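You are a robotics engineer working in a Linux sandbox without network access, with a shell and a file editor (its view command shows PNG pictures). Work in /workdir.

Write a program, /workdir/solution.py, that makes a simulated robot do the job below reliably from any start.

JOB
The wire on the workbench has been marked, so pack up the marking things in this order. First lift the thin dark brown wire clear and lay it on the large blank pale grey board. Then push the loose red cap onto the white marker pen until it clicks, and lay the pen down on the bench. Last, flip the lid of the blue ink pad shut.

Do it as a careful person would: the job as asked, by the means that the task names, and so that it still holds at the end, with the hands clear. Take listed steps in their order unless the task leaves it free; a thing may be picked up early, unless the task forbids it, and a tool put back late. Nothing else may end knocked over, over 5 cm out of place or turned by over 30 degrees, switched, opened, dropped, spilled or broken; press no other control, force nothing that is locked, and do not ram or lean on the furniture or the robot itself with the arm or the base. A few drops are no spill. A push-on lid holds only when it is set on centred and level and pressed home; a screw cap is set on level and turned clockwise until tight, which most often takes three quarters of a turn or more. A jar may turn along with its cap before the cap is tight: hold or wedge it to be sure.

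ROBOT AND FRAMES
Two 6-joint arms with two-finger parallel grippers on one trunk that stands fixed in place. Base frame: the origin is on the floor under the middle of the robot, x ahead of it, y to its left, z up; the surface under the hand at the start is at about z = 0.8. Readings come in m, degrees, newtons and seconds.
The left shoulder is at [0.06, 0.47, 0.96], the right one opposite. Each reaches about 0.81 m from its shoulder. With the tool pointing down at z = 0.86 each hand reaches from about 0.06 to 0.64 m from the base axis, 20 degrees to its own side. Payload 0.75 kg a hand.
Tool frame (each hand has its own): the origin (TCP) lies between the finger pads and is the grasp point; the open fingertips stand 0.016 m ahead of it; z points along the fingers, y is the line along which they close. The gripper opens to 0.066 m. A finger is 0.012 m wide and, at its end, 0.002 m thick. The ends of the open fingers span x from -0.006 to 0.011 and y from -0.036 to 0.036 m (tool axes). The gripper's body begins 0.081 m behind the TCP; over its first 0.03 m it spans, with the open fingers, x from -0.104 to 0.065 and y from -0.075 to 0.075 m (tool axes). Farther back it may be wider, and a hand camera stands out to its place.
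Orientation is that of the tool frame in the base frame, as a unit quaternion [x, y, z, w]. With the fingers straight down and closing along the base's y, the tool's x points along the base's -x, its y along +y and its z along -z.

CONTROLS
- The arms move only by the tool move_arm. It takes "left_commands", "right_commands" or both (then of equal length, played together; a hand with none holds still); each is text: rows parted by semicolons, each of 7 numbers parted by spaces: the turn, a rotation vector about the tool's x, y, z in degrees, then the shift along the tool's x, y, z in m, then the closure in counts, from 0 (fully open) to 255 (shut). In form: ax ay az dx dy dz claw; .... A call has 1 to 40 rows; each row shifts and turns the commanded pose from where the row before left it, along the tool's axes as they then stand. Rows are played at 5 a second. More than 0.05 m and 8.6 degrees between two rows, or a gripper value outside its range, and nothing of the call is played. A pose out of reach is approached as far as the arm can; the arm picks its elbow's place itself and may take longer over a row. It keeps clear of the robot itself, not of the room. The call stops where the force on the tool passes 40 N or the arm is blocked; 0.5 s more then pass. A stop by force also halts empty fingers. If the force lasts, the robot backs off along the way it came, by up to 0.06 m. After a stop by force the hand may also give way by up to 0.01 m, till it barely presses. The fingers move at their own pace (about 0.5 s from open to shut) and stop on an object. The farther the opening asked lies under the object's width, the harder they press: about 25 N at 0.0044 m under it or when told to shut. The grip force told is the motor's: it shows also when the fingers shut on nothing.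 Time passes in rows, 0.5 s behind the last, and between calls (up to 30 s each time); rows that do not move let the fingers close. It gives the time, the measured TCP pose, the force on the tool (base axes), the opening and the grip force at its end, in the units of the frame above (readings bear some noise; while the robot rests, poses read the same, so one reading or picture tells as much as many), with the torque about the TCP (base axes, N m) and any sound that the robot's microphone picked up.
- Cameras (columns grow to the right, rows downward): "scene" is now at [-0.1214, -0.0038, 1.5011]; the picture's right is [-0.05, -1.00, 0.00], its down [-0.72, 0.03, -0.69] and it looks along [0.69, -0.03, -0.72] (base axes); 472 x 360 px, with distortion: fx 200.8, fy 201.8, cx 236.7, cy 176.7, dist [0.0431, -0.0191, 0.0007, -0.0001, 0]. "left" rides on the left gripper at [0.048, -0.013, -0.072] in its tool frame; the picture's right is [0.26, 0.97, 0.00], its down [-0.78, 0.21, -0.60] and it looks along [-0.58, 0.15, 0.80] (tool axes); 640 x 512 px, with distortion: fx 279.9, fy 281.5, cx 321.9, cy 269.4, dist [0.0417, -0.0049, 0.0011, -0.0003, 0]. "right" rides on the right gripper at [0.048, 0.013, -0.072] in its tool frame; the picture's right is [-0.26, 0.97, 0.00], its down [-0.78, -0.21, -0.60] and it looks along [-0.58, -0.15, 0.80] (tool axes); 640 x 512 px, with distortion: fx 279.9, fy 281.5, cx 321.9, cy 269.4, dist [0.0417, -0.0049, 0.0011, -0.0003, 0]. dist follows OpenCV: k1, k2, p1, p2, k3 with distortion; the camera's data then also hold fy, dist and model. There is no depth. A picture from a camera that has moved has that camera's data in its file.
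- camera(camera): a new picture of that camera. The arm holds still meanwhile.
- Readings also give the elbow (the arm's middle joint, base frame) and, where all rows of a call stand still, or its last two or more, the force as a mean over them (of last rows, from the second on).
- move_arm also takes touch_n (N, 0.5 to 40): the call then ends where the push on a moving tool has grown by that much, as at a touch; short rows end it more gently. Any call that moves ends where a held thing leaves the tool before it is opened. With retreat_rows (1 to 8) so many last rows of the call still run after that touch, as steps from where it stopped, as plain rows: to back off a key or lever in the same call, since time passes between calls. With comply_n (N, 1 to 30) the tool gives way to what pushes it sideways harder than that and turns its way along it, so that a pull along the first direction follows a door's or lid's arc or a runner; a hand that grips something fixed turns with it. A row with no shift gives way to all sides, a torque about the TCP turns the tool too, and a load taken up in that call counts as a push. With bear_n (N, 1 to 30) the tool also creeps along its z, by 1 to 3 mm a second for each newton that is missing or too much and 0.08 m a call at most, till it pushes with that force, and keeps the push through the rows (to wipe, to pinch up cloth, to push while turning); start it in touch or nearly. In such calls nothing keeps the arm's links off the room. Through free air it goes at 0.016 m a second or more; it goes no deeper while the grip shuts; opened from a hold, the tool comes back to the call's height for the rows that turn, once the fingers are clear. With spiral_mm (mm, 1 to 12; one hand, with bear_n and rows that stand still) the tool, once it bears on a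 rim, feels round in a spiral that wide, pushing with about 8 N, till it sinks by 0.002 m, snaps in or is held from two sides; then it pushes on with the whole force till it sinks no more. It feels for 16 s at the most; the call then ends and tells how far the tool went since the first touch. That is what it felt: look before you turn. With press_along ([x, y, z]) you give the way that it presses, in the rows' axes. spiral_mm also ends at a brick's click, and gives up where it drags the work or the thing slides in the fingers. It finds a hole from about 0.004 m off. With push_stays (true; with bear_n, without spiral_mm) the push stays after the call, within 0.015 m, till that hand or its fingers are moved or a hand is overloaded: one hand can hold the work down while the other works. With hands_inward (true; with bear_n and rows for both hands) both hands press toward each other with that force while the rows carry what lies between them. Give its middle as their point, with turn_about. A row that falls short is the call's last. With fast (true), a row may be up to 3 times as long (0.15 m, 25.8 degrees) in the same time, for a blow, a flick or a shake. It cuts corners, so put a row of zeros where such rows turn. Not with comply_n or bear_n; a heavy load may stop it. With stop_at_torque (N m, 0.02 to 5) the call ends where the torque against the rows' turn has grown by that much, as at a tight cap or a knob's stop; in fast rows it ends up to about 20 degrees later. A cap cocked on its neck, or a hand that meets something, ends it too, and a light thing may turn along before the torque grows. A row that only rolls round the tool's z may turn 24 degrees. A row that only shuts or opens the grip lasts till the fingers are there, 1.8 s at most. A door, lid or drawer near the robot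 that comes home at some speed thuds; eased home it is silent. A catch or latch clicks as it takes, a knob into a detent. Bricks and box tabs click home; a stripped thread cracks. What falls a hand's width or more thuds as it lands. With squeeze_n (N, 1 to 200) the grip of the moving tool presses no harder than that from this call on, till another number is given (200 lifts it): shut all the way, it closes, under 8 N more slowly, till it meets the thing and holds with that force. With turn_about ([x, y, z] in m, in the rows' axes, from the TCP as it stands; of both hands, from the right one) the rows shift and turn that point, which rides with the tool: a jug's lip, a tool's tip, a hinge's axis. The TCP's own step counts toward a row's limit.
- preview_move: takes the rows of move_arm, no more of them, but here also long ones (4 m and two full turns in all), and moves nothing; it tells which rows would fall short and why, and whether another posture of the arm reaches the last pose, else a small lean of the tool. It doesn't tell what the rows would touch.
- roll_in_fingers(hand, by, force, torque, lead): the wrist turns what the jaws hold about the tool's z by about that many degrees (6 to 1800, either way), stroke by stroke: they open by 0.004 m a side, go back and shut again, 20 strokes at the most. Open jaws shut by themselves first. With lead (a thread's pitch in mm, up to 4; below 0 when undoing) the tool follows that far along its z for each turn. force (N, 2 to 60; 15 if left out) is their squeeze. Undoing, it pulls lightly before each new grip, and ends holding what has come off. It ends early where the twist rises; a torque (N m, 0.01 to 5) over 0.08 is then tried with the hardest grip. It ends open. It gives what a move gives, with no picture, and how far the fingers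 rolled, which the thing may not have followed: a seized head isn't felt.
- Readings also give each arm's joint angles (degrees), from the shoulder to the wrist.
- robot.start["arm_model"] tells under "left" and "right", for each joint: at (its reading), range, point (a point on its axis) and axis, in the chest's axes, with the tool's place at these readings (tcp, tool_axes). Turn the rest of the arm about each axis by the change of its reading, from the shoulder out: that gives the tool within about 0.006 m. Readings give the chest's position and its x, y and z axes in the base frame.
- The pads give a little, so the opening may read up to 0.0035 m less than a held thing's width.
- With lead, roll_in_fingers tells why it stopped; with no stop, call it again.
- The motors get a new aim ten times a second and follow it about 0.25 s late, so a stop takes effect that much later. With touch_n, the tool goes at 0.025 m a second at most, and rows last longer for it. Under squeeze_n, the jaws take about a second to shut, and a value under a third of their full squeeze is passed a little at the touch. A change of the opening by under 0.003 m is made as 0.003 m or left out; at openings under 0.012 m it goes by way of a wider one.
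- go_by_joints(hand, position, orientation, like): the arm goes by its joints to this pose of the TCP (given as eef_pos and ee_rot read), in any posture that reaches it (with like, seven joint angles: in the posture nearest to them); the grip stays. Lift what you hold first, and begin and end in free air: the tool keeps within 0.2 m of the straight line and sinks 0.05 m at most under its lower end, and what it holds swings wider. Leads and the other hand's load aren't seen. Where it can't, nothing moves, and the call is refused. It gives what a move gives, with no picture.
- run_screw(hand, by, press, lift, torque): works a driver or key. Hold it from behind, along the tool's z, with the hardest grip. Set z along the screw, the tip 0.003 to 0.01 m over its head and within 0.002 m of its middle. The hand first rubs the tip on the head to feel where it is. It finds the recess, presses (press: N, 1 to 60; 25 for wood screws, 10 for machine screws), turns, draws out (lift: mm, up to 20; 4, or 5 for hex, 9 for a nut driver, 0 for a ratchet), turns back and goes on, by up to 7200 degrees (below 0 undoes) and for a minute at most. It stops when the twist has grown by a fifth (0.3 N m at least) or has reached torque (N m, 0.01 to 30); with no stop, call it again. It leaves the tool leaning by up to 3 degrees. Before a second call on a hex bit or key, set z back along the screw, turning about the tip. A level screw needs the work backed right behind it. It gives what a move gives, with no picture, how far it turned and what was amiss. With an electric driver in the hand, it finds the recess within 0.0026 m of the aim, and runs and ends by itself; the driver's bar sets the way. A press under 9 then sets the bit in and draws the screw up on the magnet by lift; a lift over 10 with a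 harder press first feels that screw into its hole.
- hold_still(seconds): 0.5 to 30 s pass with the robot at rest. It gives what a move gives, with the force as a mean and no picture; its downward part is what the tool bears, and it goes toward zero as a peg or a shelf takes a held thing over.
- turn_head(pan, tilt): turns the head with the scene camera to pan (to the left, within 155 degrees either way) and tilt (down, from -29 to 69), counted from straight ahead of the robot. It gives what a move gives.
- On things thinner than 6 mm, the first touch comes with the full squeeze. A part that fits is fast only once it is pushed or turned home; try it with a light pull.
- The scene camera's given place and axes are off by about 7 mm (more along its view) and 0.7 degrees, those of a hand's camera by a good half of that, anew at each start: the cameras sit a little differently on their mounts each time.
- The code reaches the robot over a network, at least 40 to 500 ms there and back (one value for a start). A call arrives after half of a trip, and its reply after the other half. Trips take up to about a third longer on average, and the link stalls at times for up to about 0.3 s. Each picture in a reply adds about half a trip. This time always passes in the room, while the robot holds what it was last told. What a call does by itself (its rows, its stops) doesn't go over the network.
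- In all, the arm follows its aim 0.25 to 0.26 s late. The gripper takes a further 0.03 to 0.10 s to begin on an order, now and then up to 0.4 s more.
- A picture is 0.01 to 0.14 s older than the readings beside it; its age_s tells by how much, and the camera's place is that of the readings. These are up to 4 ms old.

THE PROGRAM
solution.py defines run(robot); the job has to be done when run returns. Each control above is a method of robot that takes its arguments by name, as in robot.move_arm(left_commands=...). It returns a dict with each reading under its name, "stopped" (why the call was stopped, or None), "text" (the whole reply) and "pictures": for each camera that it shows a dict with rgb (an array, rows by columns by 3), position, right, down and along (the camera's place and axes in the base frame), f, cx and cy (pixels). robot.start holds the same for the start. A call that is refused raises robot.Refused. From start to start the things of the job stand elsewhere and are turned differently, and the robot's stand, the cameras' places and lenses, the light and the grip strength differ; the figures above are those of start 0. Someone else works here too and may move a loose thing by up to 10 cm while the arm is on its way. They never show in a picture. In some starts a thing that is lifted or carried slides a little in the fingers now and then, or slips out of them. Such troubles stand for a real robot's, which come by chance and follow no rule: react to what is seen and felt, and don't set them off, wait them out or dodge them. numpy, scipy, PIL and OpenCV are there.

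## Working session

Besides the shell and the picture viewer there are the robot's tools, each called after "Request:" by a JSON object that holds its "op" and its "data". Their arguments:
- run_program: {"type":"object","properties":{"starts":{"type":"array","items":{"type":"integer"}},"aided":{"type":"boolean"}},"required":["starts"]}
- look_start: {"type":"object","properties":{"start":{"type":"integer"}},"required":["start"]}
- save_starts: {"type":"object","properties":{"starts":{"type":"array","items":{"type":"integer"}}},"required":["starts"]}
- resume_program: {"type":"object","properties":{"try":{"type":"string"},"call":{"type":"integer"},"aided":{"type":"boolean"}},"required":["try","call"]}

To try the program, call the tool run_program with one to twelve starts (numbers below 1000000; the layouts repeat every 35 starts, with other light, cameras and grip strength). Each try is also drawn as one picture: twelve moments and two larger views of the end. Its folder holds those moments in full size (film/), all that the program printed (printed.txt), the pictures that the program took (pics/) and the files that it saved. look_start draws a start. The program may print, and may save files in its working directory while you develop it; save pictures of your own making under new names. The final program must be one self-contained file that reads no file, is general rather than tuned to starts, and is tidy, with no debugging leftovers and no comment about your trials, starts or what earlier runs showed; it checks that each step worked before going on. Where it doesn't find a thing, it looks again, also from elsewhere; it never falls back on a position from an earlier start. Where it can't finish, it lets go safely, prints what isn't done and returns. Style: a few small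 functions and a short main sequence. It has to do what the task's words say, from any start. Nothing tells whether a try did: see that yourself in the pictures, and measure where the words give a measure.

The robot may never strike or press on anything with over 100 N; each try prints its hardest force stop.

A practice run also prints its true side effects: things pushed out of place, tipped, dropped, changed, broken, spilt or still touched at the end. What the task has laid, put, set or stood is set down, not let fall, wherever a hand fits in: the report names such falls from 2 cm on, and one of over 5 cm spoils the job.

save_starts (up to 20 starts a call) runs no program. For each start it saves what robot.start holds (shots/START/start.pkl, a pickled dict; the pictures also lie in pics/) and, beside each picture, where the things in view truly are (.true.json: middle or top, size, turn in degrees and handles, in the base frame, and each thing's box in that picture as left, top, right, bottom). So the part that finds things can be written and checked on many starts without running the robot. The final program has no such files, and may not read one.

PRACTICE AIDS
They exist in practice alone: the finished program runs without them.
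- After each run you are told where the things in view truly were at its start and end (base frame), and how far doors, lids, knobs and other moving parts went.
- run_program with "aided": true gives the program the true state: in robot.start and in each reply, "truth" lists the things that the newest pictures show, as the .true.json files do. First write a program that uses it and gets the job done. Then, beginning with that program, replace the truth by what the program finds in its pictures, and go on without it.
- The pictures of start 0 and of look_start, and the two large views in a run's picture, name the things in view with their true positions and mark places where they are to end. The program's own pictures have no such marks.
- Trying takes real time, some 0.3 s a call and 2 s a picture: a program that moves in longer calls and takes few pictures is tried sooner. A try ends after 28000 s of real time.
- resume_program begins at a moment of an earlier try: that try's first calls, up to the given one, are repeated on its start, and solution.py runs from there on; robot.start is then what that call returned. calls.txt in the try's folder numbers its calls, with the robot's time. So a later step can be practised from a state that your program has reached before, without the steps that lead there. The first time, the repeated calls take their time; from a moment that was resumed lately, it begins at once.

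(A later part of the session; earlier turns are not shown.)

```bash
cd /workdir; cat src/c_find.py src/d_hand.py
```

```text
# ---------------------------------------------------------------- finding the things

def disc(diameter):
    return cv2.getStructuringElement(cv2.MORPH_ELLIPSE, (int(diameter / CELL) | 1,) * 2)


def bar_mean(image, degrees, length, width, aside=0.0):
    """Mean of a plan over a bar round each cell."""
    cells = int(np.hypot(length, width + 2 * abs(aside)) / CELL / 2) + 1
    offsets = (np.moveaxis(np.mgrid[-cells:cells + 1, -cells:cells + 1], 0, -1)) * CELL
    inside = ((abs(offsets @ heading(degrees)[:2]) <= length / 2)
              & (abs(offsets @ heading(degrees + 90)[:2] - aside) <= width / 2))
    return cv2.filter2D(np.float32(image), -1, np.float32(inside / inside.sum()), borderType=cv2.BORDER_CONSTANT)


def best_bar(score, degrees):
    """Score, place and heading of the best cell, given a function from heading to a plan of scores."""
    peaks = [(scores.max(), scores.argmax(), d) for d in degrees for scores in [score(d)]]
    value, cell, d = max(peaks)
    return value, GRID.reshape(-1, 3)[cell], d


def find_board(view):
    tone = view.plan(BENCH)
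    blue = blueness(tone)
    vote = np.clip(blue - 0.05, -0.05, 0.1) * (tone.mean(-1) > -0.65) * (blue < 0.38)
    rim = np.maximum(vote, 0)
    value, place, degrees = best_bar(
        lambda d: bar_mean(vote + rim, d, *2 * BOARD_HALF) - 1.4 * bar_mean(rim, d, *2 * BOARD_HALF + 0.055),
        range(0, 180, 4))
    return Pose(place + (BENCH + 0.003) * UP, turn(UP, degrees)) if value > 0.012 else None


def thin_lines(view):
    """Plans of how much darker than their light ground the thin lines are, and of where bench or board is bare."""
    tone = view.plan(BENCH + WIRE_RADIUS)
    light = tone.mean(-1)
    ground = cv2.morphologyEx(light, cv2.MORPH_CLOSE, disc(0.022))
    clutter = np.uint8((ground < -0.85) | (is_blue(tone) > 0.9) | (abs(GRID[..., 1]) > 0.53))
    clutter = cv2.dilate(cv2.morphologyEx(clutter, cv2.MORPH_OPEN, disc(0.01)), disc(0.018))
    return (ground - light) * (clutter == 0), (light > -0.4) & (abs(blueness(tone) - 0.1) < 0.27)


def spread(points):
    """The points' standard deviations along their main axes, and the first of those axes."""
    _, sizes, axes = np.linalg.svd(points - points.mean(0), full_matrices=False)
    return sizes / np.sqrt(len(points)), axes[0]


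def thinned(points):
    """One point for each few millimetres."""
    _, cell = np.unique(np.round(points / 0.006), axis=0, return_inverse=True)
    return np.array([points[cell.ravel() == k].mean(0) for k in range(cell.max() + 1)])


def pieces(ridge, least):
    """The connected lines that are at least that dark, each as a mask."""
    crests = (ridge > least) & (ridge > 0.7 * cv2.dilate(ridge, disc(0.014)))
    labels, count = ndimage.label(cv2.dilate(np.uint8(crests), disc(0.01)), np.ones((3, 3)))
    return [crests & (labels == k) for k in np.nonzero(np.bincount(labels[crests]) > 15)[0]]


def find_wire(view):
    """Points along the wire: the longest, darkest thin line that is bent and has bare ground on both sides."""
    ridge, bare = thin_lines(view)
    options = [(0.035, None)]
    for least in 0.08, 0.14, 0.25, 0.4:
        for cells in pieces(ridge, least):
            darkness = np.median(ridge[cells])
            points = thinned(GRID[cells & (ridge > 0.45 * darkness)] + (BENCH + WIRE_RADIUS) * UP)
            span, away = norm(np.ptp(points, axis=0)), cv2.distanceTransform(np.uint8(~cells), cv2.DIST_L2, 3) * CELL
            if 0.11 < span < WIRE_LENGTH and len(points) < 600 * span and least > 0.25 * min(darkness, 1):
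                alone = ramp(bare[(away > 0.008) & (away < 0.02)].mean(), 0.6, 0.85)
                options.append((span * min(darkness, 0.5) ** 0.5 * ramp(spread(points)[0][1], 0.005, 0.013) * alone, points))
                dbg('wire?', least, points.mean(0), span, darkness, len(points), alone, options[-1][0])
    return max(options, key=first)[1]


def track_wire(view, wire):
    """The wire's points moved a little, onto the parts of it that the view shows, and any new parts."""
    ridge, _ = thin_lines(view)
    lines = cv2.GaussianBlur(np.float32(ramp(ridge, 0.25, 0.6)), (0, 0), 0.003 / CELL)
    shifts = box(*[np.arange(-0.04, 0.041, CELL)] * 2, [0])[:, None]
    options = []
    for degrees in range(-12, 13, 3):
        places = (wire - wire.mean(0)) @ turn(UP, degrees).T + wire.mean(0) + shifts
        scores = view.sample(lines, (places - GRID[0, 0])[..., 1::-1] / CELL).mean(1)
        options.append((scores.max(), places[scores.argmax()]))
    score, moved = max(options, key=first)
    dbg('track', score, moved.mean(0) - wire.mean(0))
    if score < 0.2:
        return None
    for cells in pieces(ridge, 0.5):
        points = thinned(GRID[cells] + (BENCH + WIRE_RADIUS) * UP)
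        gaps = norm(points[:, None] - moved).min(1)
        if np.sum(gaps < 0.004) > 5:
            moved = np.vstack([moved, points[gaps > 0.012]])
    return moved


def find_pen(view, thing, toward):
    """The lying pen. Unless the view shows its tip well, it is taken to point roughly toward that way."""
    tone = view.plan(BENCH + PEN_RADIUS)
    light = tone.mean(-1) > -0.8
    blue = np.clip(blueness(tone), 0, 0.15)
    white = blue * light * (blueness(tone) < 0.36)
    busy = np.where(light, blue, 0.15)
    value, place, degrees = best_bar(
        lambda d: bar_mean(white, d, 0.09, 0.013) - np.maximum(*(bar_mean(busy, d, 0.09, 0.008, a) for a in (-0.02, 0.02))),
        range(0, 180, 6))
    if value < 0.035:
        return None
    axis = heading(degrees) * np.copysign(1, heading(degrees) @ toward)
    ends = [Pose(place + (BENCH + PEN_RADIUS) * UP, swing(UP, way)) for way in (axis, -axis)]
    if not is_close(view, ends[0]):
        return ends[0].moved(0.012 * axis)
    (score, pen), (other_score, other) = (
        best_fit(view, thing, [end.moved(s * end.z) for s in (-0.005, 0.015, 0.035)], slack=(0.015, 4.0)) for end in ends)
    dbg('find_pen', score, other_score)
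    if max(score, other_score) < 0.5:
        return None
    return other if other_score > score + 0.1 else pen


def blob(view, colour, z, least, most):
    """The largest patch of that colour over the bench with an area (square metres) in that range."""
    seam = int(0.006 * view.lens[0, 0] / max(view.pose.p[2] - BENCH, 0.2)) | 1
    mask = cv2.morphologyEx(np.uint8(colour(view.tone) > 0.5), cv2.MORPH_CLOSE, np.ones((seam + 2,) * 2))
    _, labels, stats, middles = cv2.connectedComponentsWithStats(mask)
    spots = view.at_height(middles, z)
    areas = stats[:, 4] * (view.pose.inverse()(spots)[:, 2] / view.lens[0, 0]) ** 2
    good = (areas > least) & (areas < most) & (abs(spots[:, 0] - 0.53) < 0.33) & (abs(spots[:, 1]) < 0.52)
    good[0] = False
    return ndimage.binary_fill_holes(labels == np.argmax(areas * good)) if good.any() else None


def centroid(mask):
    return np.argwhere(mask).mean(0)[::-1]


def match(view, mask, thing, pose):
    """Slide the thing level till its silhouette lies on the mask. Gives the overlap and the pose."""
    middle = view.at_height(centroid(mask), pose.p[2])
    unseen = view.gripper & ~mask
    pose = Pose(middle, pose.R)
    for _ in range(3):
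        shape = (view.silhouette(thing, pose) > 0) & ~unseen
        if not shape.any():
            return 0.0, pose
        overlap = (shape & mask).sum() / (shape | mask).sum()
        pose = pose.moved(middle - view.at_height(centroid(shape), pose.p[2]))
    return overlap, pose


def best_fit(view, thing, guesses, slack):
    """Score and pose for the guess that fits best, by its outline and by the colours of its parts."""
    def tried(guess):
        motion, (share,) = fit([(view, thing, guess)], guess, slack)
        pose = motion * guess
        tones = view.tone_at(pose([part.mean(0) for part, _ in thing]))
        return share + 0.1 * sum(colour(tone) for (_, colour), tone in zip(thing, tones)), pose

    return max(map(tried, guesses), key=first)


def is_close(view, pose):
    return norm(view.pose.p - pose.p) < 0.35


def find_cap(view):
    """The cap, standing or lying. Its mouth is taken to face away unless it is seen."""
    mask = blob(view, is_red, BENCH + 0.015, 1.5e-4, 2.5e-3)
    if mask is None:
        return None
    standing = match(view, mask, CAP, Pose((BENCH + CAP_HALF) * UP, np.eye(3)))[1]
    if not is_close(view, standing):
        return standing
    toward = bearing(view.pose.p - standing.p)
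    lying = max((match(view, mask, CAP, Pose((BENCH + CAP_RADIUS) * UP, swing(UP, heading(toward + d))))
                 for d in range(-90, 90, 12)), key=first)[1]
    score, cap = best_fit(view, CAP, [standing, lying], slack=(0.02, 4.0))
    if not stands(cap) and is_black(view.tone_at(cap([CAP_HALF * UP]))[0]) > 0.5:
        cap = Pose(cap.p, swing(UP, -cap.z))
    dbg('find_cap', score, cap, '@marker cap')
    return cap if score > 0.4 else None


def stands(cap):
    return abs(cap.z[2]) > 0.7


Pad = namedtuple("Pad", "pose lid")


def find_pad(view, before, lids=None):
    """The ink pad, and which of these angles its lid stands at if it may have moved. In doubt it faces as before."""
    mask = blob(view, is_blue, BENCH + 0.02, 1.5e-3, 0.025)
    if mask is None:
        return None
    felt = is_felt(view.tone[mask]).mean()

    def tried(degrees, lid):
        overlap, pose = match(view, mask, ink_pad(lid), Pose(BENCH * UP, turn(UP, degrees)))
        turned = before is not None and angle(before.pose.R[:, 0], pose.R[:, 0]) > 35
        return overlap - 0.08 * turned - felt * (lid == 0), Pad(pose, lid)

    lids = lids or [before.lid if before else LID_OPEN]
    _, pad = max((tried(degrees, lid) for degrees in range(0, 360, 10) for lid in lids), key=first)
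    score, pad = max((tried(bearing(pad.pose.R[:, 0]) + d, pad.lid) for d in range(-6, 7, 2)), key=first)
    dbg('find_pad', score, felt, pad.pose, bearing(pad.pose.R[:, 0]), pad.lid, '@ink pad', '@ink pad lid')
    return pad if score > 0.5 else None


def pad_points(pad):
    """Points all over the ink pad and its lid."""
    base = box(np.linspace(-0.055, 0.055, 8), np.linspace(-0.036, 0.036, 5), [PAD_TOP])
    lid = box(np.linspace(-0.056, 0.056, 10), np.linspace(-LID_WIDTH, 0, 5), [0.006])
    return pad.pose(np.vstack([base, lid_pose(pad.lid)(lid)]))


# ---------------------------------------------------------------- the arms

HIGH, EMPTY = 0.96, 0.0012


def joints(side, pose):
    """The arm's joint angles for a tool pose, and how far its wrist is from the shoulder."""
    wrist = pose.p - WRIST * pose.z - SHOULDER[side]
    reach, yaw = norm(wrist), bearing(wrist)
    across = heading(yaw + 90)
    bend = np.arccos(min((UPPER_ARM ** 2 + reach ** 2 - FOREARM ** 2) / (2 * UPPER_ARM * reach), 1))
    upper = np.cos(bend) * unit(wrist) + np.sin(bend) * np.cross(unit(wrist), across)
    forearm = unit(wrist - UPPER_ARM * upper)
    hinge = unit(np.cross(forearm, pose.z))
    shoulder = twist(UP, upper, across) - 11.3
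    sign = 1 if side == "right" else -1
    return [sign * yaw, shoulder, 0.0, twist(UP, forearm, across) - shoulder, sign * twist(across, hinge, forearm),
            angle(forearm, pose.z), sign * twist(hinge, pose.R[:, 1], pose.z)], reach


def strain(side, pose):
    """How near the arm comes to its limits: 0 at ease, about 1 at a limit."""
    (_, shoulder, _, _, roll, pitch, spin), reach = joints(side, pose)
    over = [(reach - 0.56) / 0.035, (0.24 - reach) / 0.06, (shoulder - 58) / 10, (abs(roll) - 90) / 40,
            (35 - pitch) / 20, (pitch - 112) / 12, (abs(spin) - 155) / 17]
    return np.sum(np.maximum(over, 0) ** 2)


def hull(opening):
    """The gripper as boxes in the tool frame: their least and greatest corners."""
    half = opening / 2
    return np.array([[(-0.006, -half - 0.01, -0.004), (0.012, half + 0.01, FINGERTIP)],
                     [(-0.012, -half - 0.028, -0.04), (0.02, half + 0.028, -0.004)],
                     [(-0.025, -half - 0.045, -0.081), (0.03, half + 0.045, -0.04)],
                     [(-0.104, -0.04, -0.14), (0.07, 0.04, -0.075)],
                     [(-0.035, -0.075, -0.14), (0.04, 0.075, -0.081)]])


def skin(opening):
    return np.vstack([box(*np.linspace(low, high, 3).T) for low, high in hull(opening)])


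def clearance(pose, opening, points):
    """How far the points stay from the gripper in that pose."""
    local = pose.inverse()(points)[:, None]
    low, high = hull(opening).transpose(1, 0, 2)
    beyond = np.maximum(low - local, local - high)
    return np.min(norm(np.maximum(beyond, 0)) + np.minimum(beyond.max(-1), 0), initial=1.0)


class Hand:
    """One arm with its gripper and its camera."""

    def __init__(self, rig, side):
        self.rig, self.side, self.claw = rig, side, 0
        self.mount, self.sureness = None, 0.3
        self.load, self.held = None, IDENTITY

    @property
    def pose(self):
        state = self.rig.state
        return Pose(np.array(state[self.side + "_eef_pos"]), Rotation.from_quat(state[self.side + "_ee_rot"]).as_matrix())

    @property
    def opening(self):
        return self.rig.state[self.side + "_opening"]

    def play(self, steps, **options):
        """Play rows, each a turn and a shift in the tool's axes. Tells whether all of them ran."""
        for start in range(0, len(steps), 40):
            rows = [" ".join(f"{x:.5f}" for x in step) + f" {self.claw}" for step in steps[start:start + 40]]
            if self.rig.call("move_arm", **{self.side + "_commands": "; ".join(rows)}, **options)["stopped"]:
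                return False
        return True

    def follow(self, way, pace=0.025, **options):
        """Go in straight lines through these poses, by at most pace metres a row."""
        here, steps = self.pose, []
        for there in way:
            spin = Rotation.from_matrix(here.R.T @ there.R).as_rotvec()
            count = int(max(norm(there.p - here.p) / pace, np.degrees(norm(spin)) / 7)) + 1
            for left in range(count, 0, -1):
                shift = here.inverse()(there.p) / left
                steps.append(np.r_[np.degrees(spin) / count, shift])
                here = here * Pose(shift, Rotation.from_rotvec(spin / count).as_matrix())
        return self.play(steps, **options)

    def go(self, pose, pace=0.025, tries=1, within=0.0015):
        """Go to the pose; further tries make up for what the soft joints leave undone."""
        for _ in range(tries):
            if not self.follow([pose], pace):
                return False
            if norm(self.pose.p - pose.p) < within:
                break
        return True

    def rise(self, z):
        """Draw the hand back and up, at least to that height."""
        if self.pose.p[2] < z - 0.01:
            self.go(self.pose.moved((z - self.pose.p[2]) * (UP - self.pose.z * [0.7, 0.7, 0])))

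    def travel(self, pose):
        """Go to a pose that may lie far off, high over the things on the bench."""
        if norm(pose.p - self.pose.p) > 0.05 or norm(pose.R - self.pose.R).max() > 0.35:
            self.rise(HIGH)
            over = pose.moved(max(HIGH - pose.p[2], 0) * UP)
            try:
                self.rig.call("go_by_joints", hand=self.side, position=over.p.tolist(),
                              orientation=Rotation.from_matrix(over.R).as_quat().tolist(),
                              like=[float(a) for a in joints(self.side, over)[0]])
            except self.rig.robot.Refused:
                self.go(over)
        if norm(pose.p - self.pose.p) > 0.015 or norm(pose.R - self.pose.R).max() > 0.08:
            self.go(pose)

    def press(self, direction, force, rows=6):
        """Creep along the direction till the tool pushes with that force."""
        return self.play(np.zeros((rows, 6)), bear_n=force, press_along=(self.pose.R.T @ direction).tolist())

    def grip(self, opening):
        self.claw = int(round(255 * (1 - np.clip(opening / JAWS, 0, 1))))
        self.play(np.zeros((1, 6)))

    def take(self, name):
        self.grip(0)
        if self.opening < EMPTY:
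            raise Slipped(name)
        self.load = name

    def let_go(self, opening):
        self.load = None
        self.grip(opening)

    def look(self):
        """A view from the hand. The open fingertips in it tell how the camera sits on its mount."""
        view = View(self.rig.picture(self.side))
        self.mount = self.mount or self.pose.inverse() * view.pose
        view.pose = self.pose * self.mount
        if self.opening > JAWS - 0.001 and self.sureness < 0.5:
            motion, (share,) = fit([(view, TIPS, self.pose)], self.pose, (0.004, 0.4), (24, 20, 12, 6, 3, 2))
            dbg('mount', self.side, share, self.pose.inverse() * motion * self.pose)
            if share > self.sureness:
                view.pose = motion.inverse() * view.pose
                self.mount, self.sureness = self.pose.inverse() * view.pose, share
        return view


class Rig:
    """The robot, with its latest readings."""

    def __init__(self, robot):
        self.robot, self.state, self.heard = robot, dict(robot.start), ""
        self.left, self.right = Hand(self, "left"), Hand(self, "right")
        self.pad, self.pen_place, self.skew = None, None, IDENTITY

    @property
    def obstacles(self):
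        return pad_points(self.pad) if self.pad else np.zeros((0, 3))

    def call(self, control, **arguments):
        reply = getattr(self.robot, control)(**arguments)
        self.state.update(reply)
        self.heard += "".join(line for line in reply["text"].splitlines() if "heard" in line)
        for hand in self.left, self.right:
            if hand.load and hand.opening < EMPTY:
                lost, hand.load = hand.load, None
                raise Slipped(lost)
        return reply

    def picture(self, camera):
        return self.call("camera", camera=camera)["pictures"][camera]
```

```bash
cd /workdir; cat src/e_take.py src/f_wire.py src/h_lid.py
```

```text
# ---------------------------------------------------------------- looking for things and taking them

PARK = {"left": Pose(np.array([0.28, 0.5, 1.02]), attitude(0)), "right": Pose(np.array([0.28, -0.5, 1.02]), attitude(0))}
FAR, NEAR = 0.12, 0.04
TO_PAD = Pose(np.array([0.002, 0.0, 0.002]), np.eye(3))


def cramp(gap, least):
    return np.maximum(1 - gap / least, 0) ** 2


def hardship(side, pose, opening, obstacles):
    """The cost of a tool pose: strain, and nearness of the gripper to the bench and the obstacles."""
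    body = pose(skin(opening)[54:])[:, 2].min() - BENCH
    return strain(side, pose) + cramp(body, 0.02) + cramp(clearance(pose, opening, obstacles), 0.015)


def easiest(hand, point, head, opening, lean=0, play=12):
    """Cost and pose of the easiest grasp at the point, with the tool facing about that way and leaning about so."""
    options, obstacles = [], hand.rig.obstacles
    for skew, tilt, _ in box(range(-45, 46, 15), range(-35, 55, 5), [0]):
        if abs(skew) < 1.5 * play:
            pose = Pose(point, attitude(head + skew, tilt)) * TO_PAD.inverse()
            cost = hardship(hand.side, pose, opening, obstacles)
            options.append((cost + ((tilt - lean) / 50) ** 2 + (skew / play) ** 2, pose))
    return min(options, key=first)


def above(pose, height):
    return pose.moved(pose.z * height / pose.z[2])


def park(hand):
    hand.travel(PARK[hand.side])


def calibrate(hand):
    """Hold the open fingers over bare bench till the camera has seen them well."""
    side = np.sign(SHOULDER[hand.side][1])
    for x, y in (0.33, 0.2), (0.36, 0.1), (0.3, 0.3):
        if hand.sureness < 0.5:
            hand.travel(Pose(np.array([x, side * y, 0.97]), attitude(-side * 25)))
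            hand.look()


def overview(rig):
    for hand in rig.left, rig.right:
        if not hand.load:
            park(hand)
    view = View(rig.picture("scene"))
    rig.pad = find_pad(view, rig.pad) or rig.pad
    return view


def look_round(hand, spot):
    """What spot finds in a view from the hand at one of several places."""
    for x, y in (0.3, 0.0), (0.3, 0.2), (0.3, -0.2), (0.25, 0.35), (0.25, -0.35):
        pose = Pose(np.array([x, y, 1.0]), attitude(0))
        if strain(hand.side, pose) < 3:
            hand.travel(pose)
            found = spot(hand.look())
            if found is not None:
                return found
    return None


def search(hand, spot, name, head_first=True):
    """What spot finds in a view from the head or from the hand."""
    looks = [lambda: spot(overview(hand.rig)), lambda: look_round(hand, spot)]
    for look in looks if head_first else looks[::-1]:
        found = look()
        if found is not None:
            return found
    raise Failed(f"the {name} is nowhere to be seen")


def home_in(hand, spot, name):
    """Bring the open hand just over the grasp that spot finds, looking again on the way."""
    hand.grip(JAWS)
    grasp, height, misses = search(hand, spot, name), FAR, 0
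    for _ in range(12):
        if height == FAR:
            hand.travel(above(grasp, FAR).moved(0.025 * grasp.R[:, 0]))
        else:
            hand.go(above(grasp, NEAR), tries=2, within=0.004)
        seen = spot(hand.look())
        dbg('home_in', name, height, grasp, seen)
        if seen is None:
            if height == FAR:
                grasp, misses = search(hand, spot, name, head_first=misses % 2 == 0), misses + 1
            height = FAR
            continue
        off = norm(seen.p - grasp.p) + 0.001 * angle(seen.R[:, 1], grasp.R[:, 1])
        if height == NEAR and off < 0.025:
            return seen
        grasp, height = seen, NEAR if off < 0.06 else FAR
    raise Failed(f"the hand doesn't get to the {name}")


def touch_down(hand, force=2):
    """Lower the tool till it rests on something, then take the load off."""
    for _ in range(6):
        before = hand.pose.p[2]
        if not hand.press(-UP, force) or before - hand.pose.p[2] < 0.002:
            break
    hand.go(hand.pose.moved(0.002 * UP))


def pick_up(hand, grasp, opening, name):
    """Come down on a low thing till the fingertips rest on the bench, and grip it."""
    hand.grip(opening)
    hand.go(above(grasp, 0.008), pace=0.012, tries=2)
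    touch_down(hand)
    hand.take(name)


# ---------------------------------------------------------------- the wire

def pinch(hand, wire):
    """The best grasp across the wire: near its middle, where it is straight, and below the hand once that is near."""
    options, is_near = [], hand.pose.p[2] < BENCH + 0.08
    for point in wire[np.unique(np.round(wire / 0.012), axis=0, return_index=True)[1]]:
        piece = wire[norm(wire - point) < 0.02]
        if len(piece) > 4:
            sizes, along = spread(piece)
            point = wire[norm(wire - point) < 0.007].mean(0)
            outward = bearing(along * (along @ (point - SHOULDER[hand.side])))
            cost, pose = easiest(hand, point * [1, 1, 0] + (BENCH + FINGERTIP) * UP, outward, 0.035, play=5)
            cost += (norm(point - wire.mean(0)) / 0.04) ** 2 + (sizes[1] / 0.006) ** 2
            options.append((cost + is_near * (norm(hand.pose.inverse()(point)[:2]) / 0.02) ** 2, pose))
    return min(options, key=first)[1]


def take_wire(hand):
    """Take the wire and lift it clear.

    Gives the tool's pose and the wire's points as it was taken, and how far from there it seemed to be from afar.
    """
    def spot(view):
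        nonlocal wire, from_afar
        if wire is None:
            wire = from_afar = find_wire(view)
        else:
            wire = track_wire(view, wire)
        dbg('wire', None if wire is None else wire.mean(0), '@brown wire')
        return None if wire is None else pinch(hand, wire)

    wire = from_afar = None
    pick_up(hand, home_in(hand, spot, "wire"), 0.035, "wire")
    taken, pad = hand.pose, hand.rig.obstacles * [1, 1, 0]
    gap = np.min(norm(pad[:, None] - wire * [1, 1, 0]), initial=1.0)
    away = unit(wire.mean(0) * [1, 1, 0] - pad.mean(0)) * (0.05 - gap) if gap < 0.04 else np.zeros(3)
    hand.follow([taken.moved(0.015 * UP), taken.moved(0.02 * UP + away), taken.moved(0.13 * UP + away)], pace=0.012)
    return taken, wire, (from_afar - wire[:len(from_afar)]).mean(0)


def margin(board, points):
    """How far the points keep inside the board's edges."""
    return np.min(BOARD_HALF - abs(board.inverse()(points)[:, :2]))


def plan_laying(hand, taken, wire, board):
    """The tool's pose that has the wire in the middle of the board, even if it has rolled over in the fingers."""
    wire = np.vstack([wire, taken(taken.inverse()(wire) * [1, -1, 1])])
    middle = np.r_[cv2.minEnclosingCircle(np.float32(1000 * wire[:, :2]))[0], 1000 * BENCH] / 1000
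    head, lean = bearing(taken.R[:, 1]) - 90, twist(taken.z, -UP, taken.R[:, 1])
    options = []
    for degrees in range(-90, 91, 10):
        move = Pose(board.p, turn(UP, degrees)) * IDENTITY.moved(-middle)
        cost, pose = easiest(hand, move(taken(TO_PAD.p)), head + degrees, 0.035, lean, play=5)
        options.append((cost + 3 * cramp(margin(board, move(wire)), 0.06) + (degrees / 150) ** 2, pose))
    dbg('laying', head, lean, *min(options, key=first))
    return min(options, key=first)[1]


def move_wire(rig):
    """Lay the wire on the board. Tells whether it lies there."""
    hand = rig.left
    board = search(hand, find_board, "board")
    taken, wire, error = take_wire(hand)
    for _ in range(3):
        place = plan_laying(hand, taken, wire, board.moved(-0.7 * error.clip(-0.025, 0.025)))
        hand.go(place.moved(0.12 * UP))
        before, board = board, find_board(View(rig.picture("scene"))) or board
        dbg('board', before, board, '@blank backing board')
        if norm(board.p - before.p) < 0.02:
            break
    hand.go(place.moved(0.012 * UP), pace=0.012, tries=2, within=0.005)
    touch_down(hand)
    hand.let_go(0.012)
    hand.grip(0.035)
    hand.go(hand.pose.moved(0.06 * UP), pace=0.012)
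    board, wire = search(hand, find_board, "board"), search(hand, find_wire, "wire")
    dbg('laid', margin(board, wire), '@brown wire')
    return margin(board, wire) > 0.008


# ---------------------------------------------------------------- the ink pad

LID_ANGLES = (0, 30, 70, LID_OPEN, 135)
# The way of the fingertips, behind and above the hinge. It climbs, since the lid's edge clings to the fingers and must rise.
STROKE = [(0.08, 0.1), (0.08, 0.031), (0.055, 0.038), (0.04, 0.044), (0.025, 0.051), (0.01, 0.056),
          (-0.005, 0.058), (-0.022, 0.051), (-0.036, 0.038), (-0.045, 0.022)]


def plan_stroke(hand, pad):
    """The tool's poses that push the lid over with the upright flank of the shut fingers."""
    tips = pad.pose(HINGE + np.array([(0, behind, up) for behind, up in STROKE]))
    across = heading(bearing(pad.pose.p - SHOULDER[hand.side]) + 90)
    options = []
    for skew in 0, -12, 12, -24, 24, 180, 168, 192:
        for lean in range(0, 45, 3):
            axes = turn(across, -lean) @ attitude(bearing(-pad.pose.R[:, 1]) + skew)
            way = [Pose(tip - FINGERTIP * axes[:, 2], axes) for tip in tips]
            cost = sum(strain(hand.side, way[k]) for k in (1, 3, -1)) + (lean / 20) ** 2
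            options.append((cost + (np.sin(np.radians(skew)) / 0.5) ** 2 + 0.5 * (skew > 90), way))
    dbg('stroke', min(options, key=first)[0], min(options, key=first)[1][1], np.round(joints(hand.side, min(options, key=first)[1][1])[0]))
    return min(options, key=first)[1]


def shut_lid(rig):
    """Push the lid over and down. Tells whether it is shut."""
    def spot(view):
        pad = find_pad(view, rig.pad, lids)
        rig.pad = pad or rig.pad
        return pad and Pose(pad.pose([0, 0.015, 0.1]), plan_stroke(hand, pad)[0].R)

    hand, lids = rig.right, None
    home_in(hand, spot, "ink pad")
    way, lids = plan_stroke(hand, rig.pad), LID_ANGLES
    hand.grip(0)
    hand.go(way[0], tries=2, within=0.004)
    hand.follow(way[1:3], pace=0.012)
    dbg('tip', rig.pad.pose.inverse()(hand.pose(FINGERTIP * UP)) - HINGE)
    for pose in way[3:]:
        hand.go(pose, pace=0.007)
        dbg('tip', rig.pad.pose.inverse()(hand.pose(FINGERTIP * UP)) - HINGE)
    touch_down(hand, 3)
    hand.go(hand.pose.moved(0.09 * UP), pace=0.015)
    hand.grip(JAWS)
    hand.go(hand.pose.moved(0.06 * UP))
    return (spot(hand.look()) or search(hand, spot, "ink pad")) and rig.pad.lid == 0


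# ---------------------------------------------------------------- the job

STEPS = [(move_wire, "the wire is not on the board"), (cap_pen, "the cap is not on the pen"),
         (lay_pen, "the pen is not laid down"), (shut_lid, "the ink pad is not shut")]


def attempt(step, rig):
    """Do the step, and again if it didn't work or something slipped."""
    for _ in range(5):
        try:
            if step(rig):
                return
        except Slipped as lost:
            print(f"The {lost} is not in the fingers; trying again.")
    raise Failed("it didn't work in five tries")


def clear_hands(rig):
    """Set down whatever is still held, and draw both hands back."""
    for hand in rig.left, rig.right:
        if hand.load:
            hand.load = None
            place = np.array([0.4, 0.1 if hand is rig.left else -0.12, BENCH + 0.06])
            hand.travel(Pose(place, attitude(bearing(place - SHOULDER[hand.side]))))
            touch_down(hand)
            hand.grip(0.04)
        park(hand)


def run(robot):
    rig, todo = Rig(robot), list(STEPS)
    try:
        rig.call("turn_head", pan=0, tilt=48)
        for hand in rig.right, rig.left:
            calibrate(hand)
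            park(hand)
        while todo:
            attempt(todo[0][0], rig)
            todo.pop(0)
    except (Failed, robot.Refused) as reason:
        print(f"Stopped: {reason}. Not done: " + "; ".join(text for _, text in todo) + ".")
    clear_hands(rig)
```

```bash
cd /workdir; cat src/g_cap.py; cat dev/build.py dev/extra.txt dev/full.py dev/spy.py dev/exp.py dev/summ.py
```

```text
# ---------------------------------------------------------------- the cap and the pen

WAITING = np.array([0.42, 0.12, 0.89])
WIDE, NARROW = 0.036, 0.009


def take_cap(hand):
    """Take the cap near its closed end and note how it lies in the fingers."""
    def spot(view):
        nonlocal cap
        cap = find_cap(view)
        if cap is None:
            return None
        if stands(cap):
            return easiest(hand, cap(0.006 * UP), bearing(cap.p - SHOULDER[hand.side]), 0.04, lean=15, play=200)[1]
        return easiest(hand, cap(0.006 * UP) * [1, 1, 0] + (BENCH + FINGERTIP) * UP, bearing(-cap.z), 0.04)[1]

    cap = None
    grasp = home_in(hand, spot, "cap")
    if stands(cap):
        hand.go(grasp, pace=0.012, tries=4, within=0.001)
        hand.take("cap")
        hand.held = hand.pose.inverse() * cap
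    else:
        pick_up(hand, grasp, 0.04, "cap")
        hand.held = Pose(np.array([-0.004, 0, 0.007]), hand.pose.R.T @ cap.R)
    hand.go(hand.pose.moved(0.06 * UP))


def take_pen(hand, thing):
    """Take the pen by its middle, nib ahead, and note how it lies in the fingers."""
    def spot(view):
        nonlocal pen
        pen = find_pen(view, thing, pen.z if pen else heading(180))
        if pen is None:
            return None
        dbg('pen', pen, '@marker pen')
        return easiest(hand, pen.p * [1, 1, 0] + (BENCH + FINGERTIP) * UP, bearing(pen.z), 0.04)[1]

    pen = None
    pick_up(hand, home_in(hand, spot, "pen"), 0.04, "pen")
    hand.held = Pose(np.array([0.003, 0, 0.007]), hand.pose.R.T @ pen.R)
    hand.rig.pen_place = hand.rig.pen_place or pen
    hand.go(hand.pose.moved(0.06 * UP))


def feel(hand, thing):
    """Look how the held thing lies in the fingers now; it may have slid or swung."""
    view = hand.look()
    held = Pose(hand.held.p * [1, 0, 1], swing(hand.held.z, hand.held.z * [1, 0, 1]) @ hand.held.R)
    score, pose = best_fit(view, thing, [hand.pose * held], slack=(0.005, 5.0))
    if score < 0.75:
        guesses = [held.moved(slide * held.z + [x, 0, z]) for slide in (-0.016, -0.008, 0, 0.008, 0.016)
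                   for x, z in ((0, 0), (0.005, 0), (-0.005, 0), (0, 0.005), (0, -0.005))]
        guesses += [Pose(np.zeros(3), turn([0, 1, 0], degrees)) * held for degrees in (-45, -30, -15, 15, 30, 45)]
        score, pose = best_fit(view, thing, [hand.pose * guess for guess in guesses], slack=(0.005, 5.0))
    dbg('feel', hand.side, score, hand.held, hand.pose.inverse() * pose)
    hand.held = hand.pose.inverse() * pose


def follow_slide(hand, thing, view):
    """Note a small slide of the held thing, in a view that may be too poor to find it afresh."""
    steps = np.arange(-0.012, 0.0121, 0.0005)
    pose, shifts = hand.pose * hand.held, box(steps, [0], steps) @ hand.pose.R.T
    score = evidence(view, thing, pose, shifts, 2) - 0.25 * np.tanh(norm(shifts) / 0.003)
    pose = pose.moved(shifts[score.argmax()])
    motion, _ = fit([(view, thing, pose)], hand.pose, ([0.001, 0.0003, 0.001], [0.3, 1.0, 0.3]), (3, 2, 2))
    dbg('slide', hand.side, score.max(), (1000 * hand.pose.R.T @ shifts[score.argmax()]).round(1), hand.pose.inverse() * motion * pose)
    hand.held = hand.pose.inverse() * motion * pose


def sight(rig, span):
    """Learn the skew between the arms' readings from how each hand's camera sees what the other hand holds.

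    span is how far off the skew may be. Tells whether the things were seen.
    """
    left, right = rig.left, rig.right
    views = [left.look(), right.look()]
    if gauge(rig)[2] > 0.016:
        follow_slide(left, CAP, views[0])
        follow_slide(right, PEN, views[1])
    cap, pen, skew = left.pose * left.held, right.pose * right.held, rig.skew
    views[0].hidden, views[1].hidden = views[0].silhouette(CAP, cap), views[1].silhouette(PEN, pen)
    for half, count, reach, doubt in (span, 27 if span == WIDE else 13, 3, 0.2), (0.003, 9, 2, 0.0):
        shifts = box(*[np.linspace(-half, half, count)] * 3)
        score = (evidence(views[0], HELD_PEN, skew * pen, shifts, reach)
                 + evidence(views[1], CAP, skew.inverse() * cap, -shifts @ skew.R, reach))
        skew = skew.moved(shifts[np.argmax(score - doubt * (norm(shifts) / half) ** 2)])
    views[1].pose = skew * views[1].pose
    motion, shares = fit([(views[0], HELD_PEN, skew * pen), (views[1], CAP, cap)], skew * pen.moved(PEN_NIB * pen.z),
                         (span / 3, 3.0), (10, 10, 8) * (span == WIDE) + (6, 4, 3, 3, 2, 2))
    dbg('expect', gauge_text(rig))
    if sum(shares) > 0.55:
        rig.skew = motion * skew
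    dbg('sight', score.max(), np.round(shares, 2), gauge_text(rig), keep_views(rig, views, motion))
    return sum(shares) > 0.55


def plan_meeting(rig):
    """Easy, low poses of the right and the left tool at which the cap sits on the pen."""
    def costs(hand, seat):
        for roll in range(0, 360, 15):
            tool = seat * Pose(np.zeros(3), turn(UP, roll)) * hand.held.inverse()
            if strain(hand.side, tool) < 1:
                yield hardship(hand.side, tool, 0.018, obstacles) + joints(hand.side, tool)[1], tool

    options, obstacles = [], rig.obstacles
    for place in box([0.38, 0.43], [-0.03, 0.03], [0.93, 0.97]):
        for axis in [turn(heading(d), tilt) @ UP for d in range(0, 360, 30) for tilt in (10, 30)]:
            pen = Pose(place, swing(UP, axis))
            rights = sorted(costs(rig.right, pen), key=first)[:2]
            lefts = list(costs(rig.left, pen * SEATED)) if rights else []
            options += [(a + b + 0.5 * (right.R[:, 1] @ left.R[:, 1]) ** 2 + place @ [-1, 0, 2], right, left)
                        for a, right in rights for b, left in lefts]
    for cost, right, left in sorted(options, key=first):
        if min(clearance(right, 0.018, left(skin(0.018))), clearance(left, 0.018, right(skin(0.018)))) > 0.01:
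            dbg('meeting', cost, right, left, np.round(joints('right', right)[0]), np.round(joints('left', left)[0]))
            return right, left
    raise Failed("the hands can't bring cap and pen together")


def gauge(rig):
    """By the readings: the pen, the way from the cap's mouth to the pen's axis, and the gap from nib to mouth."""
    pen = rig.skew * rig.right.pose * rig.right.held
    mouth = pen.inverse()((rig.left.pose * rig.left.held)(-CAP_HALF * UP))
    return pen, -pen.R[:, :2] @ mouth[:2], mouth[2] - PEN_NIB


def swung(hand, shift):
    """The tool's pose when its wrist alone moves the held thing sideways by that much."""
    wrist, thing = hand.pose(-WRIST * UP), (hand.pose * hand.held)(-CAP_HALF * UP)
    R = swing(thing - wrist, thing + shift - wrist)
    return Pose(wrist + R @ (hand.pose.p - wrist), R @ hand.pose.R)


def steer(rig, goal):
    """Close the gap to that goal. The shoulder has much play, so the wrist alone keeps the cap in line."""
    for _ in range(8):
        pen, aside, gap = gauge(rig)
        dbg('steer', gauge_text(rig))
        if norm(aside) < 0.0008 and gap < goal + 0.002:
            break
        ahead = np.clip(gap - goal - 0.001, 0, 0.007) * (norm(aside) < 0.003 or gap > 0.012)
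        rig.left.go(swung(rig.left, 0.7 * aside).moved(-ahead * pen.z))


def line_up(rig):
    """Bring the cap's mouth right over the nib, by sight. Tells whether it is there."""
    hand, span = rig.left, WIDE
    for _ in range(12):
        if not sight(rig, span):
            return False
        (pen, aside, gap), cap = gauge(rig), hand.pose * hand.held
        span = WIDE if norm(aside) > 0.008 or gap > 0.04 else NARROW
        if norm(aside) > 0.005 or angle(cap.z, pen.z) > 4 or gap > 0.035:
            goal = Pose(pen((PEN_NIB + CAP_HALF) * UP), swing(cap.z, pen.z) @ cap.R) * hand.held.inverse()
            hand.follow([hand.pose.moved(max(0.035 - gap, 0) * pen.z),
                         goal.moved(0.05 * pen.z), goal.moved(0.024 * pen.z)], pace=0.012)
        elif gap > 0.012 or gap > 0.002 and norm(aside) > 0.0025:
            steer(rig, 0.008)
        elif gap > 0.002 or norm(aside) > 0.002:
            steer(rig, -0.003)
        else:
            return True
    return False


def slide_on(rig):
    """Slide the cap on from the nib. Tells whether it has passed the rim of the pen's neck."""
    steer(rig, -0.004)
    for _ in range(4):
        pen, aside, gap = gauge(rig)
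        dbg('slide_on', gauge_text(rig))
        if gap < -0.012:
            return True
        rig.left.go(swung(rig.left, 0.7 * aside).moved(-0.005 * pen.z), pace=0.003)
    return gauge(rig)[2] < -0.012


def push_home(rig):
    """Push the cap along the pen, harder and harder. Tells whether it has clicked."""
    for force in 8, 12, 16, 20:
        rig.left.press(-gauge(rig)[0].z, force, 8)
        dbg('push', force, round(1000 * gauge(rig)[2], 1), rig.heard)
        if "snap" in rig.heard or "click" in rig.heard:
            return True
    return False


def bring_together(rig):
    """Take cap and pen, as far as they aren't in hand, and hold the cap before the nib."""
    left, right = rig.left, rig.right
    if not left.load:
        take_cap(left)
    left.go(Pose(WAITING, left.pose.R))
    if right.load:
        right.travel(Pose(rig.pen_place.p + 0.08 * UP, attitude(180)))
    else:
        take_pen(right, PEN)
    feel(left, CAP)
    feel(right, PEN)
    pen_tool, cap_tool = plan_meeting(rig)
    axis, rig.skew = (pen_tool * right.held).z, IDENTITY
    left.rise(HIGH + 0.02)
    right.travel(pen_tool.moved(0.03 * UP))
    right.go(pen_tool)
    left.travel(cap_tool.moved(0.1 * axis))
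    left.go(cap_tool.moved(0.065 * axis))


def cap_pen(rig):
    """Push the cap onto the pen. Tells whether it has clicked."""
    bring_together(rig)
    rig.heard = ""
    for _ in range(5):
        lined_up = line_up(rig)
        clicked = lined_up and slide_on(rig) and push_home(rig)
        if clicked:
            rig.left.let_go(0.045)
        rig.left.go(rig.left.pose.moved(0.06 * gauge(rig)[0].z), pace=0.008)
        if clicked or not lined_up:
            break
    return clicked


def resting_place(rig):
    """Where the capped pen is to lie: about where it lay, clear of the bench's edge and the ink pad."""
    start = rig.pen_place
    line = box([0], [0], np.linspace(-0.06, 0.074, 12))

    def cost(pen):
        gap = np.min(norm((pen(line)[:, None] - rig.obstacles)[..., :2]), initial=1.0)
        return 4 * cramp(gap, 0.05) + ((pen.p[0] - start.p[0] - 0.03) / 0.03) ** 2 + ((pen.p[1] - start.p[1]) / 0.03) ** 2

    shifts = box(np.arange(-0.01, 0.03, 0.005), np.arange(-0.025, 0.03, 0.005), [0])
    return min((start.moved(shift) for shift in shifts[norm(shifts) < 0.027]), key=cost)


def lay_pen(rig):
    """Lay the capped pen down. Tells whether it lies where it should."""
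    def spot(view):
        return find_pen(view, CAPPED_PEN, pen.z)

    hand = rig.right
    if not hand.load:
        take_pen(hand, CAPPED_PEN)
    overview(rig)
    feel(hand, CAPPED_PEN)
    pen = resting_place(rig)
    axes = attitude(bearing(pen.z))
    axes = swing(axes @ hand.held.z, pen.z * [1, 1, 0]) @ axes
    place = Pose(pen.p * [1, 1, 0] + (BENCH + PEN_RADIUS) * UP - axes @ hand.held.p, axes)
    hand.travel(place.moved(0.1 * UP))
    hand.go(place.moved(0.015 * UP), pace=0.012, tries=2, within=0.004)
    touch_down(hand)
    hand.let_go(0.024)
    hand.grip(0.04)
    hand.go(hand.pose.moved(0.09 * UP), pace=0.012)
    hand.grip(JAWS)
    lying = spot(hand.look()) or search(hand, spot, "pen")
    dbg('laid pen', pen, lying, '@marker pen')
    return norm((lying.p - pen.p)[:2]) < 0.035
import glob,sys,re
src=''.join(open(f).read() for f in sorted(glob.glob('/workdir/src/*.py')))
open('/workdir/dev/main.py','w').write(src+open('/workdir/dev/extra.txt').read())
clean=''.join(l for l in src.splitlines(True) if not l.strip().startswith('dbg('))
open('/workdir/dev/final.py','w').write(clean)


def dbg(*a): pass
def gauge_text(rig): return '%s gap %.1f tilt %.1f'%((1000*rig.left.pose.R.T@gauge(rig)[1]).round(1),1000*gauge(rig)[2],angle(gauge(rig)[0].z,(rig.left.pose*rig.left.held).z))
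def keep_views(rig,views,motion):
    views[1].pose=motion*views[1].pose; rig.views=views; return ''
import sys; sys.path.insert(0,'/workdir/dev')
import main, spy
def run(robot):
    main.run(spy.attach(main,robot))
import pickle,sys,time,traceback,numpy as np
np.set_printoptions(precision=4,suppress=True,linewidth=220)
def log(*a):
    with open('log.txt','a') as f: print(*a,file=f)
class Spy:
    def __init__(s,robot):
        s.robot=robot; s.start=robot.start; s.Refused=robot.Refused; s.state=dict(robot.start); s.n=0; s.k=0; s.truth={}
        for t in robot.start.get('truth',[]): s.truth[t['name']]=t
    def __getattr__(s,name):
        def f(**kw):
            fr=[x.name for x in traceback.extract_stack()[:-1] if x.filename.endswith(('main.py','solution.py')) and x.name not in('call','play','run','picture','follow')]
            try: r=getattr(s.robot,name)(**kw)
            except s.Refused as e: log('   REFUSED',name,'/'.join(fr),str(e)[:200]); raise
            s.state.update(r); s.k+=1
            for t in r.get('truth') or []: s.truth[t['name']]=t
            if name=='camera':
                s.n+=1; tag=['run']+[x for x in fr if x not in('look','<lambda>','<listcomp>','<genexpr>')]; tag=tag[-1]
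                pickle.dump({'rig':rigstate(s),'call':s.k,'pic':r['pictures'][kw['camera']],'state':{k:v for k,v in s.state.items() if k not in('pictures','text','arm_model')},'truth':r.get('truth')},open(f"{s.n:03d}_{kw['camera']}_{tag}.pkl",'wb'))
                log('#%d PIC %d %s'%(s.k,s.n,kw['camera']),'/'.join(fr))
            else:
                out=''
                for sd in ('left','right'):
                    if kw.get('hand')==sd or sd+'_commands' in kw or name=='hold_still':
                        out+=' %s %s F%s o%.4f g%.0f'%(sd[0].upper(),np.array(s.state[sd+'_eef_pos']),np.array(s.state[sd+'_ft_force']).round(0),s.state[sd+'_opening'],s.state[sd+'_grip_force'])
                log('#%d t%.1f %s'%(s.k,s.state['t'],'/'.join(fr[-3:])),out,'STOP '+str(r['stopped']) if r['stopped'] else '')
            for l in r['text'].split('\n'):
                if l.strip() and not l.startswith(('t:','left_','right_','chest','head','left joints','right joints','taken')): log('      >>',l[:200])
            return r
        return f
def attach(main,robot):
    s=Spy(robot)
    def dbg(*a):
        out=[]
        for x in a:
            if isinstance(x,main.Pose): out.append('[p%s z%s]'%(x.p,x.z.round(3)))
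            elif isinstance(x,str) and x.startswith('@'): out.append(str({k:v for k,v in s.truth.get(x[1:],{}).items() if k in('centre','yaw','tilt','now')}))
            elif isinstance(x,(float,np.floating)): out.append('%.4f'%x)
            else: out.append(x)
        log('    *',*out)
    main.dbg=dbg
    return s
    
_attach=attach
def attach(main,robot):
    s=_attach(main,robot); init=main.Rig.__init__
    def new(self,r): init(self,r); s.rig=self
    main.Rig.__init__=new
    return s
def rigstate(s):
    r=s.__dict__.get('rig')
    return r and {'skew':tuple(r.skew),'pad':r.pad and (tuple(r.pad.pose),r.pad.lid),'place':r.pen_place and tuple(r.pen_place),**{h.side:dict(mount=h.mount and tuple(h.mount),held=tuple(h.held),load=h.load,claw=h.claw) for h in (r.left,r.right)}}
import sys,pickle; sys.path.insert(0,'/workdir/dev')
import main, spy, numpy as np
def setup(robot,f):
    s=spy.attach(main,robot); rig=main.Rig(s); d=pickle.load(open(f,'rb')); d=d.get('rig',d); P=main.Pose
    rig.skew=P(*d['skew']); rig.pen_place=d['place'] and P(*d['place'])
    rig.pad=d.get('pad') and main.Pad(P(*d['pad'][0]),d['pad'][1])
    for h in rig.left,rig.right:
        e=d[h.side]; h.mount=P(*e['mount']); h.held=P(*e['held']); h.load=e['load']; h.claw=e['claw']; h.sureness=1
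    return rig
def show(rig,tag):
    pen,aside,gap=main.gauge(rig); main.dbg(tag,(1000*rig.left.pose.R.T@aside).round(1),round(1000*gap,1),rig.state['left_ft_force'],rig.state['right_ft_force'],rig.heard)
import sys,re,glob
for r in sorted(sum([glob.glob('/workdir/runs/'+a+'*') for a in sys.argv[1:]],[]),key=lambda r:(r.split('_')[0],int(r.split('start')[1].split('_')[0]))):
    L=open(r+'/log.txt').read().splitlines(); n=lambda k: sum(k in l for l in L)
    last=lambda k,i: next((l.split()[i] for l in L[::-1] if k in l),'-')
    print(r.split('/')[-1],'homes w%d c%d p%d l%d'%tuple(n('* home_in '+k) for k in ('wire','cap','pen','ink')),'margin',[l.split()[2] for l in L if '* laid 0' in l or '* laid -' in l],
      'sights',n('* sight'),'slide',n('* slide_on'),'push',[l.split()[2]+'/'+l.split()[3] for l in L if '* push' in l],'layp',n('* laid pen'),'strokes',n('shut_lid/grip')//2)
    for i,l in enumerate(L):
        if 'STOP' in l or 'REFUSED' in l or ('>>' in l and 'snap' not in l and not ('thud' in l and 'shut_lid' in L[i-1])):
            print('     ',(re.sub(r'\s+',' ',L[i-1])[:60]+' ' if '>>' in l else '')+re.sub(r'\s+',' ',l)[:190])
```

```bash
cd /workdir; python3 dev/build.py; cp dev/full.py solution.py; python3 -c "
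import sys; sys.path.insert(0,'dev'); import main"; nproc; ls runs | tail -30
```

```text
2
007_start22
007_start3
007_start8
008_start22
008_start3
008_start8
009_start8
010_start3
011_start3
012_start3
013_start3
014_start1
015_start1
015_start11
015_start9
016_start37
016_start45
016_start50
016_start51
016_start60
016_start63
017_start72
017_start74
018_start51
019_start51
020_start51
021_start45
021_start51
021_start76
021_start77
```

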